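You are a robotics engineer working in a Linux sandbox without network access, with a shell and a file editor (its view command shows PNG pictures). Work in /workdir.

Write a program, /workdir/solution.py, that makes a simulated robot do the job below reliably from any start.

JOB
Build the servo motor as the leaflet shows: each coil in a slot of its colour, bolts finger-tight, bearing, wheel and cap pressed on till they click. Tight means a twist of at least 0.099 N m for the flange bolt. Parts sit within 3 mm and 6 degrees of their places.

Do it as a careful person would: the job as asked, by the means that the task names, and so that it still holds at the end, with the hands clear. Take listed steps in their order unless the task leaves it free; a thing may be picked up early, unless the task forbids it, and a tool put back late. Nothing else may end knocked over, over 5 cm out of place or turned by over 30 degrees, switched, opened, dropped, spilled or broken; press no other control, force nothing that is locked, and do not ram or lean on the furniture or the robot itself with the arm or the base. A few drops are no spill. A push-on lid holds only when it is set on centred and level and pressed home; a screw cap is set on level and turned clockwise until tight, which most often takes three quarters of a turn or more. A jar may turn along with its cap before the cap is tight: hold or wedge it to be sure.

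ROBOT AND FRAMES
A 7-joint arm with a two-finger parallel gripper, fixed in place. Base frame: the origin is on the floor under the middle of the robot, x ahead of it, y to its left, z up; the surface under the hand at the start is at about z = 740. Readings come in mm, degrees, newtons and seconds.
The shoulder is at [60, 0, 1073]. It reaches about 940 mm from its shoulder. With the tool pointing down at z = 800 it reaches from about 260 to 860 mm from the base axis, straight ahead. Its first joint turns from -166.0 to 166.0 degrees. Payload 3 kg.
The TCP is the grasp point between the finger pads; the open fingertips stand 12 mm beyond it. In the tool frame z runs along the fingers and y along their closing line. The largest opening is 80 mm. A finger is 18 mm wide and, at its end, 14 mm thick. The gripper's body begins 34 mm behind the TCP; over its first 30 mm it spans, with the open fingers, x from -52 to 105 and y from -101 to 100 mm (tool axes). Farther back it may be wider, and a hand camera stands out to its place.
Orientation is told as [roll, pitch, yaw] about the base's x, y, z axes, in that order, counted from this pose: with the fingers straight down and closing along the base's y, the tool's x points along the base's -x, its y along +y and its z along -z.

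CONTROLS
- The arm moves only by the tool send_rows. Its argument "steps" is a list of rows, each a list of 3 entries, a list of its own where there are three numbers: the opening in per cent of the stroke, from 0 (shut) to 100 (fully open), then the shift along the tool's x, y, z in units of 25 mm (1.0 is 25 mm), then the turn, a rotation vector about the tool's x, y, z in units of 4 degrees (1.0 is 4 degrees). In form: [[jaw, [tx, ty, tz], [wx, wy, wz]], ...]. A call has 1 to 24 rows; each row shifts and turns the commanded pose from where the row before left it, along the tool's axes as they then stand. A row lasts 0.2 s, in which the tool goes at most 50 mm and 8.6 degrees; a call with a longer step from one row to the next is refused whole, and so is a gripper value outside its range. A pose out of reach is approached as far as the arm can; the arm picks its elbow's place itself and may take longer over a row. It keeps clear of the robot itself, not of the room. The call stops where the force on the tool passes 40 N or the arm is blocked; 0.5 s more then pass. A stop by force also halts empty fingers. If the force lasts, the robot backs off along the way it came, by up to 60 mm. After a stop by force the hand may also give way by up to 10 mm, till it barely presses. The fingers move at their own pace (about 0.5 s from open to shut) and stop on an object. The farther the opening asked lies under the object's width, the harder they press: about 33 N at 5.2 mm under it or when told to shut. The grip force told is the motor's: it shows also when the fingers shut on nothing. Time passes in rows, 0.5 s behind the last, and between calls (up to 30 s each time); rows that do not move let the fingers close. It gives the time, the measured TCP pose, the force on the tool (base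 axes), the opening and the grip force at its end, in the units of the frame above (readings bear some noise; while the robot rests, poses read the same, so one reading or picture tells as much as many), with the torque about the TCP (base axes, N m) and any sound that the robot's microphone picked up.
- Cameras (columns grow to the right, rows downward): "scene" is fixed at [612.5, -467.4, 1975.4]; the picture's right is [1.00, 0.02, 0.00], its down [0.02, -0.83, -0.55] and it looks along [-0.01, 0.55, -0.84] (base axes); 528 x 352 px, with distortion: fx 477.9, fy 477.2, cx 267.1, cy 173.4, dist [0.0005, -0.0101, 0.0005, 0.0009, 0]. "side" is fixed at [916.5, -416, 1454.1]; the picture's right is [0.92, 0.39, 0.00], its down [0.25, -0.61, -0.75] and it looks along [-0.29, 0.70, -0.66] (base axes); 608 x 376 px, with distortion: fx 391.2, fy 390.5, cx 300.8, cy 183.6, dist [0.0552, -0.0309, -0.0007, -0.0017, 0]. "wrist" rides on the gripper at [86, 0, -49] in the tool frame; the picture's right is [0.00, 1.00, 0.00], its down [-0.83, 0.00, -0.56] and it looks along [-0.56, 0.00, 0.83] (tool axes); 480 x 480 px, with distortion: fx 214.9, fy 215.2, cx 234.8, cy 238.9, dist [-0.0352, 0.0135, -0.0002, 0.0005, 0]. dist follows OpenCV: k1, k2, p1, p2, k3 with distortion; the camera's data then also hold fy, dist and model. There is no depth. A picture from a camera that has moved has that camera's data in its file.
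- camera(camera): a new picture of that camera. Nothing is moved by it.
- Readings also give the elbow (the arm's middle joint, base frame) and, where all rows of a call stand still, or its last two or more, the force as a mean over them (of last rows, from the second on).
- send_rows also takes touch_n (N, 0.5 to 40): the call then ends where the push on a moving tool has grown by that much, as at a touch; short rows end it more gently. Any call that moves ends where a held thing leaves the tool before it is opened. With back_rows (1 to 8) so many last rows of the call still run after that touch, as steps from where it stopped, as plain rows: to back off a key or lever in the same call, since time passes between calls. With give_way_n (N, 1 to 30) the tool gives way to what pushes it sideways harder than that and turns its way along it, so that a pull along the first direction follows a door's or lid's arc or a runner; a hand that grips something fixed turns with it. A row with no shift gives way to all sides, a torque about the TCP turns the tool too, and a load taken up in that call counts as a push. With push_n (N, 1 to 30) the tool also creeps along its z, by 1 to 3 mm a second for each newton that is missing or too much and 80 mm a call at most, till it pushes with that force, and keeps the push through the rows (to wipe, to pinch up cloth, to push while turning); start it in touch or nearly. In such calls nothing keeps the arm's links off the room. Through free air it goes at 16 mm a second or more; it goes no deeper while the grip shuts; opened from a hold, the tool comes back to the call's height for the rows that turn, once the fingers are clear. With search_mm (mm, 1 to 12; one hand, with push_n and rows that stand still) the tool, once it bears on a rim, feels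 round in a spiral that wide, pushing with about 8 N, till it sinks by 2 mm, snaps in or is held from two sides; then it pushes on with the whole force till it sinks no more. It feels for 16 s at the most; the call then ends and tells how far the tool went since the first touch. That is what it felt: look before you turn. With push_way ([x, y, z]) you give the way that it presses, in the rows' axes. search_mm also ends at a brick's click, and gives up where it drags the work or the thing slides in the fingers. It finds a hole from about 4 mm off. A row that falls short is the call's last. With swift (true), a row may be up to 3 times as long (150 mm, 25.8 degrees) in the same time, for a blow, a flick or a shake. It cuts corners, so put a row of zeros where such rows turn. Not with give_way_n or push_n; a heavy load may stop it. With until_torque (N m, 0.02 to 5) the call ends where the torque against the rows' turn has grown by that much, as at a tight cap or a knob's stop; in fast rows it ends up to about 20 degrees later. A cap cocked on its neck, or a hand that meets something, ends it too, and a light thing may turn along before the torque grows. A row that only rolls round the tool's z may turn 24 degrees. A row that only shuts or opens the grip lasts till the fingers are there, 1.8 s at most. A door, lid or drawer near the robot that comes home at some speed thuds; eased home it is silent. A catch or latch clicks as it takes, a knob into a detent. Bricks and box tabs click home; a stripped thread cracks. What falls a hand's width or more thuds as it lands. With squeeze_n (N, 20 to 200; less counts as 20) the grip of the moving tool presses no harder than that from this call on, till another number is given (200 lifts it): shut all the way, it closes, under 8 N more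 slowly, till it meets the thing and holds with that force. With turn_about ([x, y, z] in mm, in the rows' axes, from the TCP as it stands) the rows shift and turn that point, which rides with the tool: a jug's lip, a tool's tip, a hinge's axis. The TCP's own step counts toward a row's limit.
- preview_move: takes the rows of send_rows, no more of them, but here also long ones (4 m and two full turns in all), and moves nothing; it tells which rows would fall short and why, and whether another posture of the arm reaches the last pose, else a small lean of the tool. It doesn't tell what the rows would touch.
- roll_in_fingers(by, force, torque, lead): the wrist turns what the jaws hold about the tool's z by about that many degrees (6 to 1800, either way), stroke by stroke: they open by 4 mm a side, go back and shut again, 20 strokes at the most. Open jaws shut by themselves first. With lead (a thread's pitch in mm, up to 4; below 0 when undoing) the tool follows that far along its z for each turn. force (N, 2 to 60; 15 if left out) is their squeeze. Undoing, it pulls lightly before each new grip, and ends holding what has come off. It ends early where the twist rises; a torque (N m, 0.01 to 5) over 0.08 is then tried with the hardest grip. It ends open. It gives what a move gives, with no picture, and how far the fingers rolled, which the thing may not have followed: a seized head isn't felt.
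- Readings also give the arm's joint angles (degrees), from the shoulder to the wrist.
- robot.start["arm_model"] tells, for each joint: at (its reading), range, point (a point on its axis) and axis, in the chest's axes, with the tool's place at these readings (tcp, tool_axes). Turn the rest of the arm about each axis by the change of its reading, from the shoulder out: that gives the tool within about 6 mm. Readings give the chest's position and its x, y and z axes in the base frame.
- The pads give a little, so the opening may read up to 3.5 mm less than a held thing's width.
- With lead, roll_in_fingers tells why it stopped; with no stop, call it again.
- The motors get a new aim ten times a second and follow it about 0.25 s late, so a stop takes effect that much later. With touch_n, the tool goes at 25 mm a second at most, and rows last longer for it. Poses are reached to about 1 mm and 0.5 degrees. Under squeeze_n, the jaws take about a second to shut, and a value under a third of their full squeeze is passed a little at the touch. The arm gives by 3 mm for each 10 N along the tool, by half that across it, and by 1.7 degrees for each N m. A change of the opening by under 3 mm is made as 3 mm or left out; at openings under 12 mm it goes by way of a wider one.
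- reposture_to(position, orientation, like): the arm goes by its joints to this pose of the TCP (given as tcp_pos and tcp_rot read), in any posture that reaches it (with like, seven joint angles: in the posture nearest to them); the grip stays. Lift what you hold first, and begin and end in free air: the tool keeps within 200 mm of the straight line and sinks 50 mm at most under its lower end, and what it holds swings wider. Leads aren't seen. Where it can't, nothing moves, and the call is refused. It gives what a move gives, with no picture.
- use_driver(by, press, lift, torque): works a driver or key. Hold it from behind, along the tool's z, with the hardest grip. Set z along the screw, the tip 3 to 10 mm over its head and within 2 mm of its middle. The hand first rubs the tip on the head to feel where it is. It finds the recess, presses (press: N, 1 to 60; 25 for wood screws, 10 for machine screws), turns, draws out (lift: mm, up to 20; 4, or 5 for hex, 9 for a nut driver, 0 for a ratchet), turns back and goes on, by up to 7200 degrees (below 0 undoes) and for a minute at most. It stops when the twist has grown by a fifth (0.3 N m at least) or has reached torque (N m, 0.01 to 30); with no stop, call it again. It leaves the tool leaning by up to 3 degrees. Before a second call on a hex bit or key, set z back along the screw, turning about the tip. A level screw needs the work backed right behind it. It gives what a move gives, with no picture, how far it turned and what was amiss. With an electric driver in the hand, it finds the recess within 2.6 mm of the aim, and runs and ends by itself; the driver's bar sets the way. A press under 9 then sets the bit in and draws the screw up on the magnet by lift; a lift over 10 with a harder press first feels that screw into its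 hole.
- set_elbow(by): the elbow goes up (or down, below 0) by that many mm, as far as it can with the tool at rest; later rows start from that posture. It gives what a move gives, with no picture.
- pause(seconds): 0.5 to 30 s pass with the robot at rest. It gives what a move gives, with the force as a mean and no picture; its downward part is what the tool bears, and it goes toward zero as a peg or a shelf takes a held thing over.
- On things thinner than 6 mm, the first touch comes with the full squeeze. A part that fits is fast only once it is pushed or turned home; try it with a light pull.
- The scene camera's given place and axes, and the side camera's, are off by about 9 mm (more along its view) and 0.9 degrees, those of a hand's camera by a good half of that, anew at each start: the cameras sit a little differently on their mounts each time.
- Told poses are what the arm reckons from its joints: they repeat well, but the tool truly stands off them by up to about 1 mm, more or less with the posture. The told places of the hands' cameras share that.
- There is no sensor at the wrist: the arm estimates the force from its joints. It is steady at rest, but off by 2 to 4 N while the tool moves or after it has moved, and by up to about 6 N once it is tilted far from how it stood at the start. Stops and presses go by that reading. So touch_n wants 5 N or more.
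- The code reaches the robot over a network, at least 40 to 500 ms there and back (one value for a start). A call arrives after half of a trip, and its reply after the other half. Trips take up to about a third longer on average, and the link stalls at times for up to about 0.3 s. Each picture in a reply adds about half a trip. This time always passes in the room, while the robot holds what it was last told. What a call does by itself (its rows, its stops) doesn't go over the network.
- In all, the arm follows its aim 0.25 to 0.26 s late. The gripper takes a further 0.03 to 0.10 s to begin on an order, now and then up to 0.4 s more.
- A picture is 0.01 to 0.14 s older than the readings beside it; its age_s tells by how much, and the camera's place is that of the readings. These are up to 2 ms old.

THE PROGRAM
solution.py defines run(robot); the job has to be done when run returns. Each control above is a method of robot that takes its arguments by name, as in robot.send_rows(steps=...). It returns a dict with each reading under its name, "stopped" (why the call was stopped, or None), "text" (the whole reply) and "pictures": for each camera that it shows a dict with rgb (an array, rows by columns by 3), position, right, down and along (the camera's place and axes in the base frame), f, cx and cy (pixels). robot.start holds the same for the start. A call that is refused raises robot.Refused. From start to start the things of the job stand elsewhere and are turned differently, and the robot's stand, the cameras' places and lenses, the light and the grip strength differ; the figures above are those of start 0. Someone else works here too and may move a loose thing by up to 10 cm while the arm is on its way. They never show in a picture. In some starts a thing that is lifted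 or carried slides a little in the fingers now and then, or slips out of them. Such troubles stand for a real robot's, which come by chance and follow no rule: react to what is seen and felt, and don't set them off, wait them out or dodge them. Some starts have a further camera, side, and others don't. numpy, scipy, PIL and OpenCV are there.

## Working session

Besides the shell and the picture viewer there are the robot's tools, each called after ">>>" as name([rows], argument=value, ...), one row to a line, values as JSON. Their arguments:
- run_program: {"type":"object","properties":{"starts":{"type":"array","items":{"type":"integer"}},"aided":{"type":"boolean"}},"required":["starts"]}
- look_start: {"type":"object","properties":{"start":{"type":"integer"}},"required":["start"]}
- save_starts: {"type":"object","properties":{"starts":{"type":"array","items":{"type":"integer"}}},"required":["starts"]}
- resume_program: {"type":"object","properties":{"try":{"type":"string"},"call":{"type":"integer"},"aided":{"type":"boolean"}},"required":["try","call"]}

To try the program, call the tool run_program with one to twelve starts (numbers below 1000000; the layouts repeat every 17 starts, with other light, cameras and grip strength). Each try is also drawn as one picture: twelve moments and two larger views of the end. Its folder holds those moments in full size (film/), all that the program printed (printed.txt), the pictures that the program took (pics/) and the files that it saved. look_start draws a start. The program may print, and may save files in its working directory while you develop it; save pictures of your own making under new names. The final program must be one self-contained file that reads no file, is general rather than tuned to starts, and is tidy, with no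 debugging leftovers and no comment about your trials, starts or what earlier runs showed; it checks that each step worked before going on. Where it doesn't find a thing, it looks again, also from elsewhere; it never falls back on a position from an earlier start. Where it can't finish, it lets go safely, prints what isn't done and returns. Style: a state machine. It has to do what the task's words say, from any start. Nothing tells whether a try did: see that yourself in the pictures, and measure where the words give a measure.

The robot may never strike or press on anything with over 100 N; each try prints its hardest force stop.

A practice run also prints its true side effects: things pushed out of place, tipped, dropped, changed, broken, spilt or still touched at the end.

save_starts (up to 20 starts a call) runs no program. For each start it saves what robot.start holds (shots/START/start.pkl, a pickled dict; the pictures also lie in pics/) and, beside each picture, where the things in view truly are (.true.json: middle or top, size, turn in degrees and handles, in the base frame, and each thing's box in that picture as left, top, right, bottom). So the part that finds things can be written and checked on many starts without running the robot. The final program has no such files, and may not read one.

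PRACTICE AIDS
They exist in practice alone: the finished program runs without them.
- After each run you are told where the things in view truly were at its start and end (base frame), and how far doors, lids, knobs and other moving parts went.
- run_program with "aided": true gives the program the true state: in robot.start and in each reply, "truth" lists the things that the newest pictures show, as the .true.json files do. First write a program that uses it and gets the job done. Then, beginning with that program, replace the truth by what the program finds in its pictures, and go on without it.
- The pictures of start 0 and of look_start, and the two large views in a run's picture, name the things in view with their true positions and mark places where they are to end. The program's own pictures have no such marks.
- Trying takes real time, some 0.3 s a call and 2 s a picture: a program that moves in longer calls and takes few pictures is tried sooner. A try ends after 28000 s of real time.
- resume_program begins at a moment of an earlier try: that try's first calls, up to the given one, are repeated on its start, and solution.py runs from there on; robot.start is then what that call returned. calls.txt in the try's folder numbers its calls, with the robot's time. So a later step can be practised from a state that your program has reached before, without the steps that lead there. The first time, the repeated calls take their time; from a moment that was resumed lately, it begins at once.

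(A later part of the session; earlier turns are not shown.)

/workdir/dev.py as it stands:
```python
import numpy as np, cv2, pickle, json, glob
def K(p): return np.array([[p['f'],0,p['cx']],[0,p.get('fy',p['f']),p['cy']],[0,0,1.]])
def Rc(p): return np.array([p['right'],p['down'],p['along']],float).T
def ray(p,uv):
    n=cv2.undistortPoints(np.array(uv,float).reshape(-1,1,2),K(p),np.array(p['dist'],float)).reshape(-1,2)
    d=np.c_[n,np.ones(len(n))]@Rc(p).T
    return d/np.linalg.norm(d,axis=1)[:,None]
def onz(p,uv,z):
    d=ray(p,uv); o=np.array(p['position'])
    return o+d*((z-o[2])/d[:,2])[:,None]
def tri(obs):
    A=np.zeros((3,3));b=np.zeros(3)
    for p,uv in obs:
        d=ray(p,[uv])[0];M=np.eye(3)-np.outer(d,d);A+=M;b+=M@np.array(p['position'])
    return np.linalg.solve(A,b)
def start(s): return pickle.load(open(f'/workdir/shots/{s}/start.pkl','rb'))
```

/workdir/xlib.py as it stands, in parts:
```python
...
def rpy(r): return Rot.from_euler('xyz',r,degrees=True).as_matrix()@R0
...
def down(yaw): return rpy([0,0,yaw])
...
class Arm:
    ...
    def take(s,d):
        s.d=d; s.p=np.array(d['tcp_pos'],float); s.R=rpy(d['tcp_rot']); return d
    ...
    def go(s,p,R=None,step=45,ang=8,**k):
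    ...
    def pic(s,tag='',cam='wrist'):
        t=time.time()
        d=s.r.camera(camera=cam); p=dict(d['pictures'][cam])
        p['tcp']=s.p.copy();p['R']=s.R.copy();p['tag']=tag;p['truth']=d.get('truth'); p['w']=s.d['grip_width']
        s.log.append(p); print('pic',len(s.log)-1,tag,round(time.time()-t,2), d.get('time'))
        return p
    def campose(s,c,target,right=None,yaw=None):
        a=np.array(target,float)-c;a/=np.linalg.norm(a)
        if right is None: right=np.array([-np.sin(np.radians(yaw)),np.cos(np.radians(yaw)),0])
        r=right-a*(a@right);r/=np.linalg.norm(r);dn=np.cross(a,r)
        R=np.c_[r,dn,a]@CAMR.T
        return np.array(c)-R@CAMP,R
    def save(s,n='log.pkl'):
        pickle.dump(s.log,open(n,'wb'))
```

```bash
cd /workdir; ls -R runs/002_start0 | head -50; head -c 3000 runs/002_start0/printed.txt | cut -c1-600; cat runs/002_start0/calls.txt | head -5 | cut -c1-300; python3 -c "
import pickle,cv2,numpy as np
L=pickle.load(open('runs/002_start0/log.pkl','rb'))
for i in (0,6,7,8,9):
    cv2.imwrite(f'v/a{i}.png',cv2.resize(L[i]['rgb'][:,:,::-1],None,fx=3,fy=3,interpolation=cv2.INTER_CUBIC)[::-1,::-1])
print(L[7]['truth'])
"
```

```text
runs/002_start0:
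calls.txt
film
film.png
log.pkl
pics
printed.txt
solution.py

runs/002_start0/film:
00_0s.png
01_0s.png
02_5s.png
03_5s.png
04_10s.png
05_10s.png
06_16s.png
07_16s.png
08_22s.png
09_22s.png
10_22s.png
11_22s.png

runs/002_start0/pics:
000_scene.json
000_scene.png
000_side.json
000_side.png
000_wrist.json
000_wrist.png
003_wrist.json
003_wrist.png
006_wrist.json
006_wrist.png
008_wrist.json
008_wrist.png
010_wrist.json
010_wrist.png
012_wrist.json
012_wrist.png
015_wrist.json
015_wrist.png
017_wrist.json
017_wrist.png
021_wrist.json
021_wrist.png
023_wrist.json
023_wrist.png
026_wrist.json
026_wrist.png
['Refused', 'start']
[{'name': 'red coil', 'centre': [539.0, 412.0, 771.0], 'size': [21.0, 31.0, 61.0], 'yaw': 109.0, 'tilt': 0, 'foot_top_z': [740.0, 801.0]}, {'name': 'yellow coil', 'centre': [359.0, 252.0, 771.0], 'size': [21.0, 31.0, 61.0], 'yaw': -91.0, 'tilt': 0, 'foot_top_z': [740.0, 801.0]}, {'name': 'blue coil', 'centre': [252.0, 390.0, 771.0], 'size': [21.0, 31.0, 61.0], 'yaw': 40.0, 'tilt': 0, 'foot_top_z': [740.0, 801.0]}, {'name': 'red coil', 'centre': [353.0, 674.0, 771.0], 'size': [21.0, 31.0, 61.0], 'yaw': 42.0, 'tilt': 0, 'foot_top_z': [740.0, 801.0]}, {'name': 'yellow coil', 'centre': [536.0, 447
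go [ 337.8  446.3 1071.1] -> [337.7, 446.7, 1071.0] [0.1, 0.0, 40.0] err [ 0.1  0.  -0. ] F [1.5, 0.1, -2.2] w 80.0 None t 1.8 [] 1.33
time: 1.8
tcp_pos: [337.7, 446.7, 1071.0]
tcp_rot: [0.1, 0.0, 40.0]
contact_force: [1.5, 0.1, -2.2]
moment: [0.05, 0.23, 0.03]
grip_width: 80.0
grasp_force: 0.0
joint angles: [58.0, -3.6, 0.1, 122.9, 0.1, 60.7, 18.0]
elbow: [93.0, 53.1, 1393.9]
joints allow a turn about the tool's z of: [100.0, -220.0]
chest position: [-0.0, 0.1, 1072.8]
chest axes: [[1.0, 0.0, 0.0], [0.0, 1.0, 0.0], [0.0, 0.0, 1.0]]
dict_keys(['stopped', 'text', 'time', 'tcp_pos', 'tcp_rot', 'contact_force', 'moment', 'grip_width', 'grasp_force', 'joint angles', 'elbow', "joints allow a turn about the tool's z of", 'chest po
1 1.8 s send_rows
2 5.0 s send_rows
3 5.1 s camera
4 7.2 s send_rows
5 7.3 s camera
[{'name': 'red coil', 'centre': [539.0, 412.0, 771.0], 'size': [21.0, 31.0, 61.0], 'yaw': 109.0, 'tilt': 0, 'foot_top_z': [740.0, 801.0]}, {'name': 'yellow coil', 'centre': [359.0, 252.0, 771.0], 'size': [21.0, 31.0, 61.0], 'yaw': -91.0, 'tilt': 0, 'foot_top_z': [740.0, 801.0]}, {'name': 'blue coil', 'centre': [252.0, 390.0, 771.0], 'size': [21.0, 31.0, 61.0], 'yaw': 40.0, 'tilt': 0, 'foot_top_z': [740.0, 801.0]}, {'name': 'red coil', 'centre': [353.0, 674.0, 771.0], 'size': [21.0, 31.0, 61.0], 'yaw': 42.0, 'tilt': 0, 'foot_top_z': [740.0, 801.0]}, {'name': 'yellow coil', 'centre': [536.0, 447.0, 772.0], 'size': [21.0, 31.0, 61.0], 'yaw': -45.0, 'tilt': 21, 'foot_top_z': [740.0, 804.0]}, {'name': 'blue coil', 'centre': [392.0, 505.0, 774.0], 'size': [21.0, 31.0, 61.0], 'yaw': 51.0, 'tilt': 0, 'foot_top_z': [744.0, 805.0]}, {'name': 'red coil', 'centre': [223.0, 598.0, 771.0], 'size': [21.0, 31.0, 61.0], 'yaw': 149.0, 'tilt': 0, 'foot_top_z': [740.0, 801.0]}, {'name':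 'yellow coil', 'centre': [527.0, 227.0, 771.0], 'size': [21.0, 31.0, 61.0], 'yaw': 136.0, 'tilt': 0, 'foot_top_z': [740.0, 801.0]}, {'name': 'blue coil', 'centre': [489.0, 594.0, 771.0], 'size': [21.0, 31.0, 61.0], 'yaw': -49.0, 'tilt': 0, 'foot_top_z': [740.0, 801.0]}, {'name': 'servo rotor', 'centre': [873.0, 292.0, 810.0], 'size': [50.0, 50.0, 141.0], 'yaw': -6.0, 'tilt': 0, 'foot_top_z': [740.0, 881.0]}, {'name': 'busbar ring', 'centre': [714.0, 410.0, 747.0], 'size': [81.0, 81.0, 14.0], 'yaw': 64.0, 'tilt': 0, 'foot_top_z': [740.0, 754.0]}, {'name': 'rear housing', 'centre': [946.0, 93.0, 766.0], 'size': [116.0, 116.0, 52.0], 'yaw': 6.0, 'tilt': 0, 'foot_top_z': [740.0, 792.0]}, {'name': 'sealed bearing', 'centre': [777.0, 123.0, 745.0], 'size': [32.0, 32.0, 10.0], 'yaw': -57.0, 'tilt': 0, 'foot_top_z': [740.0, 750.0]}, {'name': 'flange bolt', 'centre': [177.0, 467.0, 746.0], 'size': [16.0, 16.0, 57.0], 'yaw': -151.0, 'tilt': 85, 'foot_top_z': [734.0, 758.0]}, {'name': 'flange bolt', 'centre': [613.0, 160.0, 746.0], 'size': [16.0, 16.0, 57.0], 'yaw': -30.0, 'tilt': 85, 'foot_top_z': [732.0, 760.0]}, {'name': 'flange bolt', 'centre': [450.0, 319.0, 746.0], 'size': [16.0, 16.0, 57.0], 'yaw': 20.0, 'tilt': 85, 'foot_top_z': [734.0, 758.0]}]
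```

View /workdir/v/a6.png

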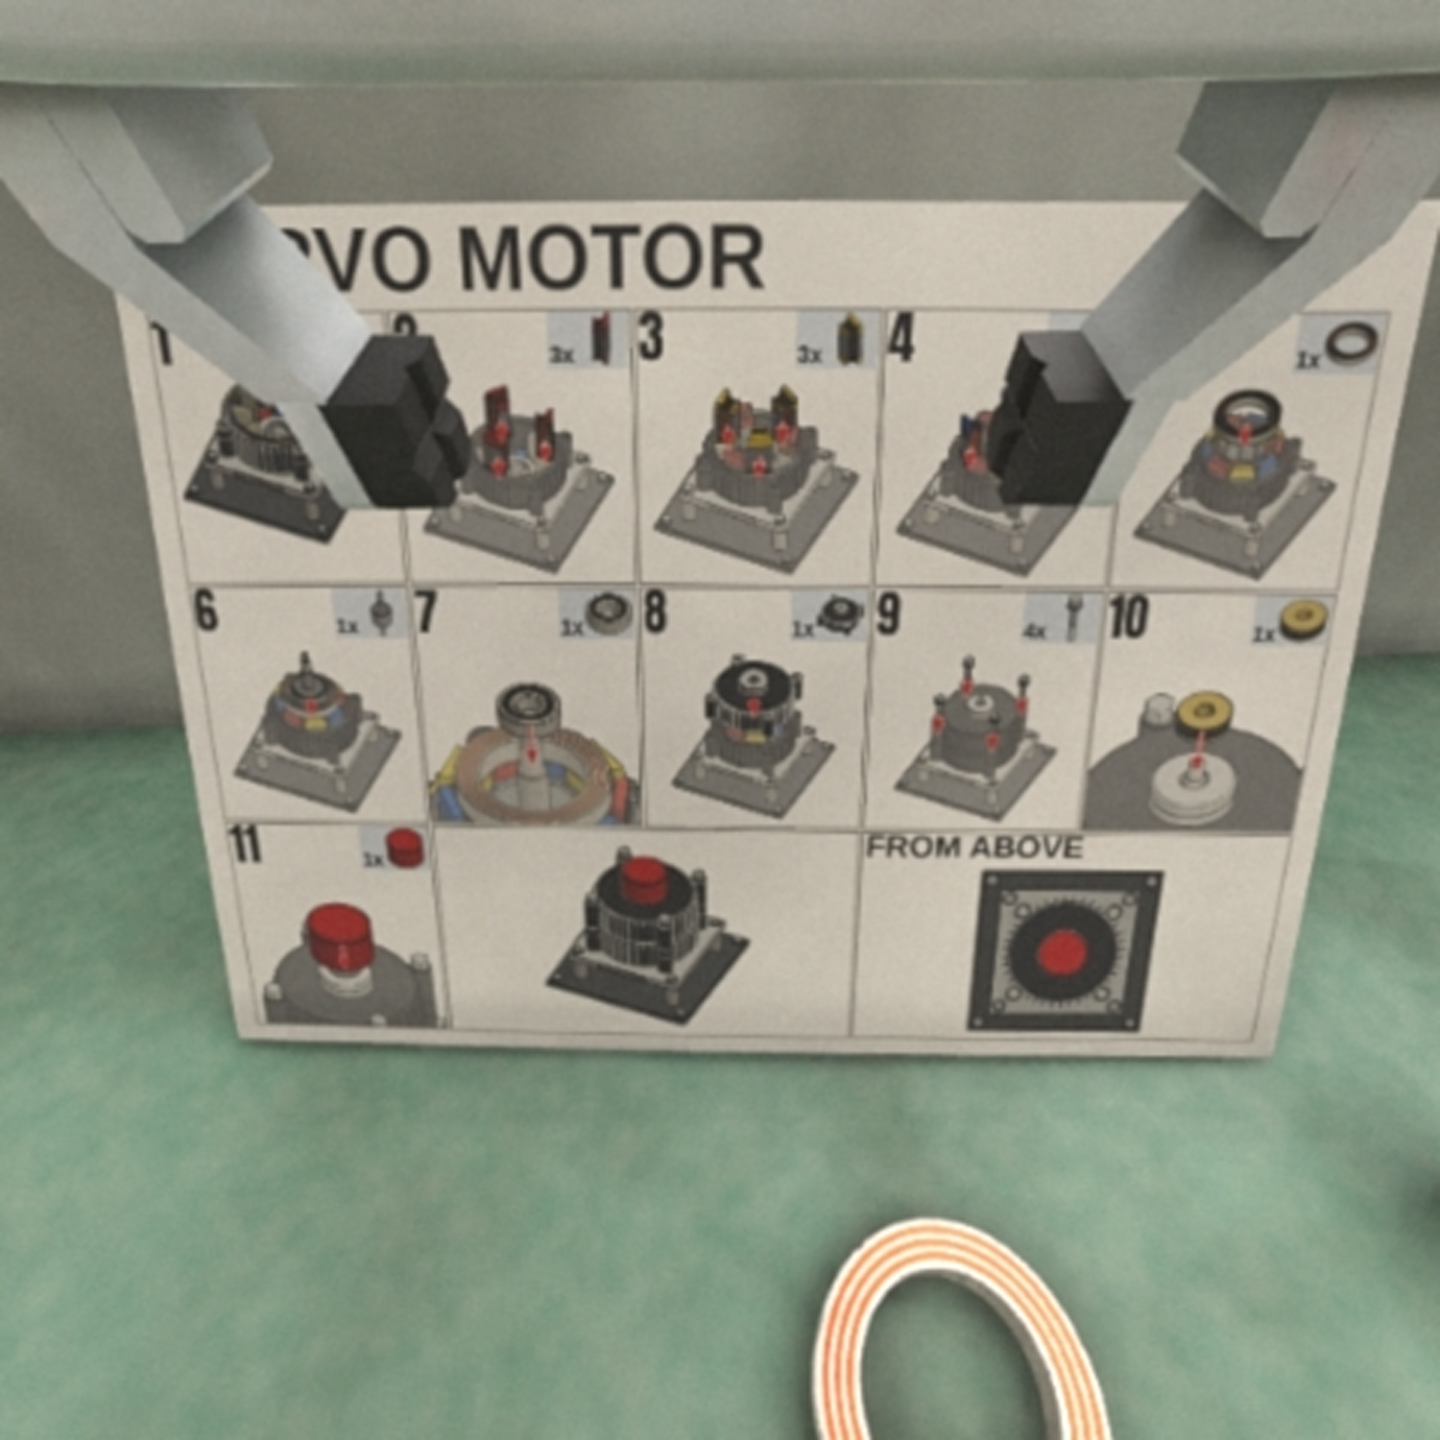

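View /workdir/v/a8.png

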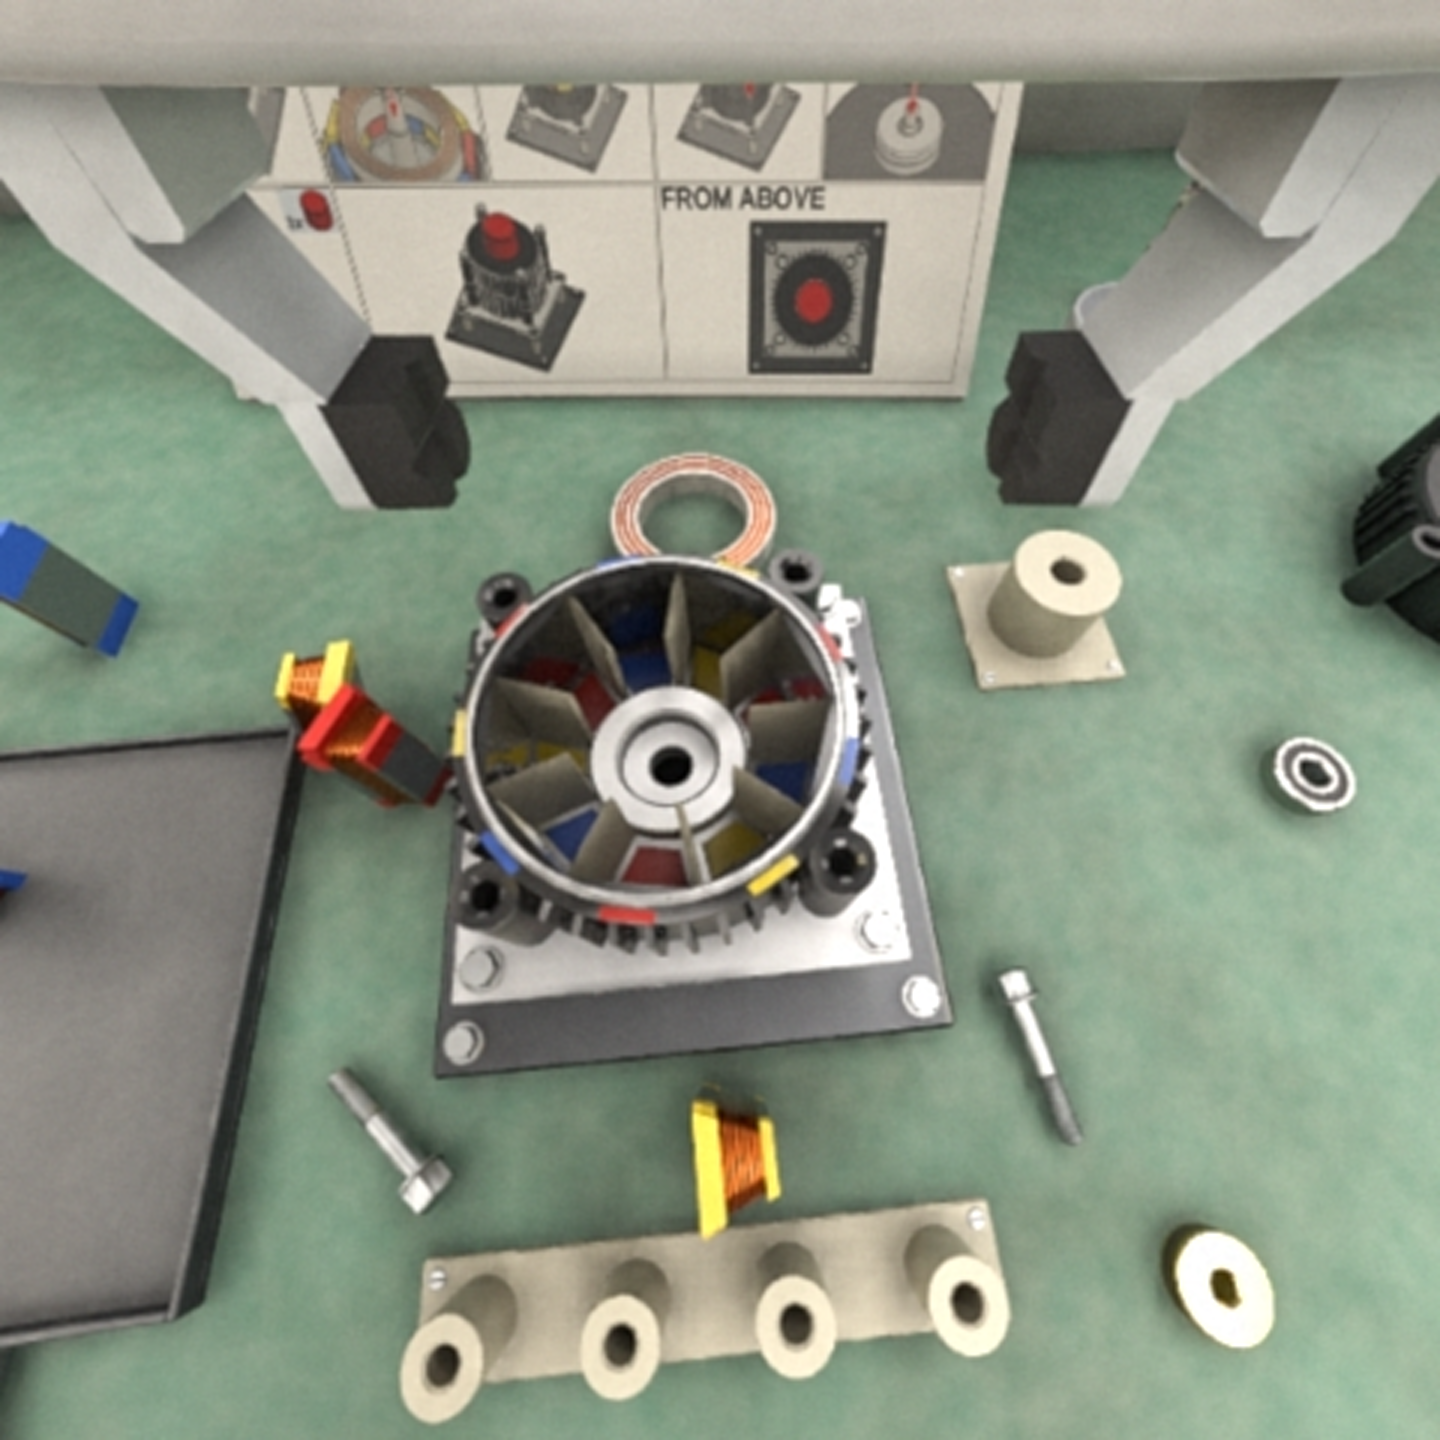

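View /workdir/runs/002_start0/film.png

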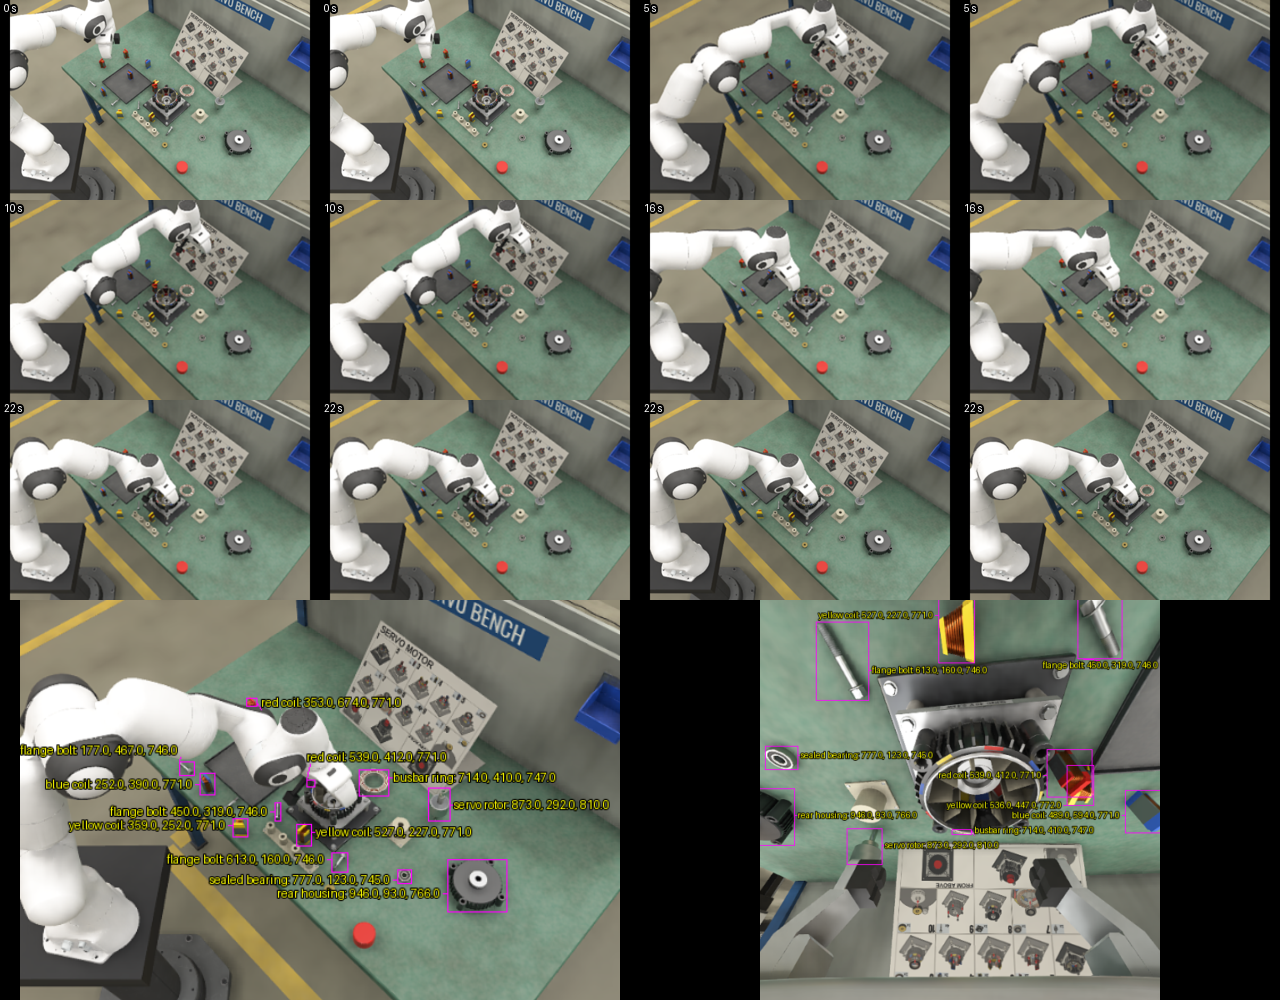

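```bash
cd /workdir; python3 -c "
import cv2,glob
for f in sorted(glob.glob('runs/002_start0/film/*'))+['runs/002_start0/film.png']: print(f,cv2.imread(f).shape)
from dev import *
for s in range(17):
    d=start(s);p=d['pictures']['wrist']
    from xlib import rpy
    R=rpy(d['tcp_rot']);print(s,(R.T@(p['position']-d['tcp_pos'])).round(1),(R.T@p['along']).round(3),p['f'],p['fy'],p['cx'],p['cy'],p['dist'],d['grip_width'])
"
```

```text
runs/002_start0/film/00_0s.png (400, 640, 3)
runs/002_start0/film/01_0s.png (400, 640, 3)
runs/002_start0/film/02_5s.png (400, 640, 3)
runs/002_start0/film/03_5s.png (400, 640, 3)
runs/002_start0/film/04_10s.png (400, 640, 3)
runs/002_start0/film/05_10s.png (400, 640, 3)
runs/002_start0/film/06_16s.png (400, 640, 3)
runs/002_start0/film/07_16s.png (400, 640, 3)
runs/002_start0/film/08_22s.png (400, 640, 3)
runs/002_start0/film/09_22s.png (400, 640, 3)
runs/002_start0/film/10_22s.png (400, 640, 3)
runs/002_start0/film/11_22s.png (400, 640, 3)
runs/002_start0/film.png (1000, 1280, 3)
0 [ 85.1  -0.2 -48. ] [-0.562  0.     0.827] 214.9 215.2 234.8 238.9 [-0.0352  0.0135 -0.0002  0.0005  0.    ] 80.0
1 [ 86.    0.9 -48. ] [-0.562 -0.     0.827] 214.9 215.2 234.8 238.9 [-0.0352  0.0135 -0.0002  0.0005  0.    ] 80.0
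2 [ 86.6  -0.2 -47.9] [-0.564 -0.002  0.825] 214.9 215.2 234.8 238.9 [-0.0352  0.0135 -0.0002  0.0005  0.    ] 79.9
3 [ 85.    0.3 -48. ] [-0.561  0.001  0.828] 214.9 215.2 234.8 238.9 [-0.0352  0.0135 -0.0002  0.0005  0.    ] 80.0
4 [ 86.3   0.9 -47.7] [-0.563  0.002  0.826] 214.9 215.2 234.8 238.9 [-0.0352  0.0135 -0.0002  0.0005  0.    ] 80.0
5 [ 86.3  -0.8 -48.1] [-0.561 -0.001  0.828] 214.9 215.2 234.8 238.9 [-0.0352  0.0135 -0.0002  0.0005  0.    ] 80.0
6 [ 86.3  -0.6 -48.2] [-0.561 -0.001  0.828] 214.9 215.2 234.8 238.9 [-0.0352  0.0135 -0.0002  0.0005  0.    ] 80.0
7 [ 85.4  -0.4 -48. ] [-0.562 -0.     0.827] 214.9 215.2 234.8 238.9 [-0.0352  0.0135 -0.0002  0.0005  0.    ] 80.2
8 [ 85.5   0.  -48.1] [-0.562  0.001  0.827] 214.9 215.2 234.8 238.9 [-0.0352  0.0135 -0.0002  0.0005  0.    ] 80.0
9 [ 85.1  -0.5 -47.7] [-0.564 -0.     0.826] 214.9 215.2 234.8 238.9 [-0.0352  0.0135 -0.0002  0.0005  0.    ] 79.9
10 [ 86.1   1.  -48. ] [-0.563  0.001  0.827] 214.9 215.2 234.8 238.9 [-0.0352  0.0135 -0.0002  0.0005  0.    ] 80.0
11 [ 86.4   0.4 -47.9] [-0.563 -0.     0.826] 214.9 215.2 234.8 238.9 [-0.0352  0.0135 -0.0002  0.0005  0.    ] 80.0
12 [ 87.    0.1 -47.8] [-0.563  0.001  0.827] 214.9 215.2 234.8 238.9 [-0.0352  0.0135 -0.0002  0.0005  0.    ] 80.1
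13 [ 85.5  -0.5 -48.1] [-0.564  0.     0.826] 214.9 215.2 234.8 238.9 [-0.0352  0.0135 -0.0002  0.0005  0.    ] 80.1
14 [ 85.9   0.9 -48.2] [-0.563 -0.     0.827] 214.9 215.2 234.8 238.9 [-0.0352  0.0135 -0.0002  0.0005  0.    ] 80.0
15 [ 85.1   0.  -48. ] [-0.561  0.     0.828] 214.9 215.2 234.8 238.9 [-0.0352  0.0135 -0.0002  0.0005  0.    ] 80.0
16 [ 86.8   0.8 -48. ] [-0.563 -0.004  0.826] 214.9 215.2 234.8 238.9 [-0.0352  0.0135 -0.0002  0.0005  0.    ] 79.9
```

```bash
cd /workdir; python3 -c "
from dev import *
from scipy.spatial.transform import Rotation as Rot
from xlib import CAMR
L=pickle.load(open('runs/002_start0/log.pkl','rb'))
for p in L:
    R=p['R'];print((R.T@(p['position']-p['tcp'])).round(1),np.degrees(Rot.from_matrix(CAMR.T@R.T@Rc(p)).as_rotvec()).round(2),p['age_s'])
for s in (0,4,16): print(start(s)['arm_model'])
"
```

```text
[ 86.2  -1.1 -47.9] [0.03 0.06 0.01] 0.087
[ 85.8  -0.6 -47.2] [ 0.09 -0.01  0.05] 0.094
[ 85.9  -0.7 -47.6] [0.05 0.02 0.03] 0.082
[ 85.8  -0.2 -48.1] [ 0.04 -0.08  0.  ] 0.08
[ 85.8  -1.4 -47.8] [ 0.07 -0.04 -0.03] 0.078
[ 85.7  -1.  -47.5] [ 0.02 -0.04 -0.  ] 0.076
[ 85.7  -1.2 -47.7] [ 0.03  0.02 -0.04] 0.082
[ 87.1  -0.7 -49.2] [-0.05  0.01  0.05] 0.08
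[ 85.3  -1.3 -49. ] [-0.15 -0.   -0.04] 0.091
[ 85.9  -0.7 -47.7] [ 0.02 -0.02 -0.03] 0.088
{'at': [58.07, -2.51, 0.04, 124.59, 0.01, 57.89, 58.12], 'range': [[-164.0, 164.0], [-99.0, 99.0], [-164.0, 164.0], [6.0, 174.0], [-164.0, 164.0], [-33.0, 179.0], [-209.0, 119.0]], 'point': [[60.0, 0.0, 0.0], [60.0, 0.0, 0.0], [52.7, -11.7, 315.7], [96.2, 58.3, 319.3], [291.3, 371.7, 185.2], [291.3, 371.7, 185.2], [337.8, 446.5, 78.3]], 'axis': [[0.0, 0.0, 1.0], [-0.8487, 0.5288, 0.0], [-0.0231, -0.0371, 0.999], [-0.8491, 0.5283, 0.0], [0.4476, 0.7194, -0.5312], [-0.849, 0.5283, 0.0001], [0.0002, 0.0004, -1.0]], 'slides': [False, False, False, False, False, False, False], 'tcp': [337.8, 446.5, -21.7], 'tool_axes': [[-1.0, 0.0002, -0.0002], [0.0002, 1.0, 0.0004], [0.0002, 0.0004, -1.0]]}
{'at': [13.48, -36.86, 0.95, 148.22, 0.62, 68.59, 13.99], 'range': [[-164.0, 164.0], [-99.0, 99.0], [-164.0, 164.0], [6.0, 174.0], [-164.0, 164.0], [-33.0, 179.0], [-209.0, 119.0]], 'point': [[60.0, 0.0, 0.0], [60.0, 0.0, 0.0], [-124.4, -44.2, 252.8], [-60.5, -27.5, 302.3], [315.4, 67.3, 239.2], [315.4, 67.3, 239.2], [400.9, 88.6, 132.3]], 'axis': [[0.0, 0.0, 1.0], [-0.233, 0.9725, 0.0], [-0.5834, -0.1398, 0.8001], [-0.2459, 0.9692, -0.0099], [0.9036, 0.2255, -0.3643], [-0.2421, 0.9703, 0.0002], [0.0007, 0.0004, -1.0]], 'slides': [False, False, False, False, False, False, False], 'tcp': [401.0, 88.6, 32.3], 'tool_axes': [[-1.0, -0.0003, -0.0007], [-0.0003, 1.0, 0.0004], [0.0007, 0.0004, -1.0]]}
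{'at': [73.62, -21.74, 30.2, 143.99, 12.98, 55.73, 94.55], 'range': [[-164.0, 164.0], [-99.0, 99.0], [-164.0, 164.0], [6.0, 174.0], [-164.0, 164.0], [-33.0, 179.0], [-209.0, 119.0]], 'point': [[60.0, 0.0, 0.0], [60.0, 0.0, 0.0], [27.0, -112.3, 293.5], [5.9, -37.0, 319.9], [-41.7, 322.9, 170.1], [-41.7, 322.9, 170.1], [-48.6, 410.6, 63.1]], 'axis': [[0.0, 0.0, 1.0], [-0.9594, 0.2821, 0.0], [-0.1045, -0.3554, 0.9289], [-0.961, -0.2044, -0.1863], [-0.066, 0.8237, -0.5632], [-0.9968, -0.0804, -0.0007], [0.0007, -0.0001, -1.0]], 'slides': [False, False, False, False, False, False, False], 'tcp': [-48.6, 410.6, -36.9], 'tool_axes': [[-1.0, -0.0011, -0.0007], [-0.0011, 1.0, -0.0001], [0.0007, -0.0001, -1.0]]}
```

```bash
cd /workdir
cat >> xlib.py <<'EOF'
def rotm(a,t):
    c,s=np.cos(t),np.sin(t);x,y,z=a
    return np.array([[c+x*x*(1-c),x*y*(1-c)-z*s,x*z*(1-c)+y*s],[y*x*(1-c)+z*s,c+y*y*(1-c),y*z*(1-c)-x*s],[z*x*(1-c)-y*s,z*y*(1-c)+x*s,c+z*z*(1-c)]])
class Kin:
    def __init__(s,st):
        m=st['arm_model'];s.at=np.radians(m['at']);s.rng=np.radians(m['range']);o=np.array(st['chest position'])
        s.pt=np.array(m['point'])+o;s.ax=np.array(m['axis']);s.ax/=np.linalg.norm(s.ax,axis=1)[:,None]
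        s.tcp=np.array(m['tcp'])+o;s.R=np.array(m['tool_axes']).T
    def fk(s,q):
        R=np.eye(3);t=np.zeros(3);P=[];A=[]
        for i in range(7):
            P.append(R@s.pt[i]+t);A.append(R@s.ax[i])
            Q=rotm(s.ax[i],q[i]-s.at[i]);t=t+R@(s.pt[i]-Q@s.pt[i]);R=R@Q
        return R@s.tcp+t,R@s.R,np.array(P),np.array(A)
    def ik(s,p,R,q,it=60):
        q=np.array(q,float)
        for k in range(it):
            pc,Rc,P,A=s.fk(q)
            e=np.r_[(p-pc)/300,Rot.from_matrix(R@Rc.T).as_rotvec()]
            if np.abs(e).max()<1e-3: return q,True
            J=np.vstack([np.cross(A,pc-P).T/300,A.T])
            dq=J.T@np.linalg.solve(J@J.T+1e-3*np.eye(6),e)
            dq*=min(1,.3/np.abs(dq).max())
            q=np.clip(q+dq,s.rng[:,0]+.02,s.rng[:,1]-.02)
        return q,False
    def ok(s,p,R,q):
        p0,Rs,_,_=s.fk(q);w=Rot.from_matrix(Rs.T@R).as_rotvec()
        for f in np.linspace(0,1,9)[1:]:
            q,g=s.ik(p0+f*(p-p0),Rs@Rot.from_rotvec(f*w).as_matrix(),q)
            if not g: return False
        return True
def look(A,K,t,az,el,dist,tag,roll=0):
    "camera looks at t, heading az, from elevation el"
    a=np.radians(az);e=np.radians(el)
    c=np.array(t,float)+dist*np.array([-np.cos(a)*np.cos(e),-np.sin(a)*np.cos(e),np.sin(e)])
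    p,R=A.campose(c,t,yaw=az)
    if not K.ok(p,R,np.radians(A.d['joint angles'])): print('unreachable',tag,az,el); return
    A.go(p,R); A.take(A.r.pause(seconds=.5)); A.pic(tag)
EOF
cat > e2.py <<'EOF'
def run(robot):
    A=Arm(robot);K=Kin(robot.start)
    A.go([500,300,1020],down(40))
    t=[615,300,825]
    for az,el,dist in [(40,90,150),(40,60,170),(40,45,190),(-5,50,180),(-5,75,160),(-50,75,160),(-50,50,180),(-80,60,180),(-20,70,280),(40,70,280),(100,70,280),(85,50,180),(85,75,160),(130,75,160),(130,55,180),(175,55,180),(175,75,170),(210,65,180),(130,70,300)]:
        look(A,K,t,az,el,dist,'motor')
    for tag,t,views in [('coil',[353,674,790],[(130,56,140),(42,90,130),(42,56,130),(42,35,150),(90,40,140)]),
                        ('coil2',[252,390,780],[(40,90,140),(130,56,140),(130,40,140),(40,45,140)]),
                        ('bolt',[177,467,746],[(119,90,125),(119,56,135),(30,56,135),(30,90,125)]),
                        ('rack',[510,175,770],[(40,90,160),(40,50,170),(-50,50,170)]),
                        ('wheel',[600,75,745],[(0,90,120),(0,56,130),(60,56,130),(-60,56,130)]),
                        ('cap',[685,-45,760],[(0,90,140),(0,45,150),(-60,56,150)]),
                        ('bear',[777,123,745],[(0,80,125),(0,50,130),(-50,50,130)]),
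                        ('rear',[946,93,780],[(0,60,160),(0,40,170),(30,45,170),(-30,45,170)]),
                        ('rotor',[873,292,830],[(10,45,210),(-20,40,210),(10,30,190),(40,35,190)]),
                        ('ring',[714,410,750],[(30,80,200),(70,70,200),(-30,70,200)])]:
        A.go([A.p[0]*.9,A.p[1]*.9,max(A.p[2],950)],A.R)
        for az,el,dist in views: 
            if az==views[0][0] and el==views[0][1]: look(A,K,t,az,el,dist+120,tag)
            look(A,K,t,az,el,dist,tag)
    A.save()
EOF
cat xlib.py e2.py > solution.py
```

```text
(no output)
```

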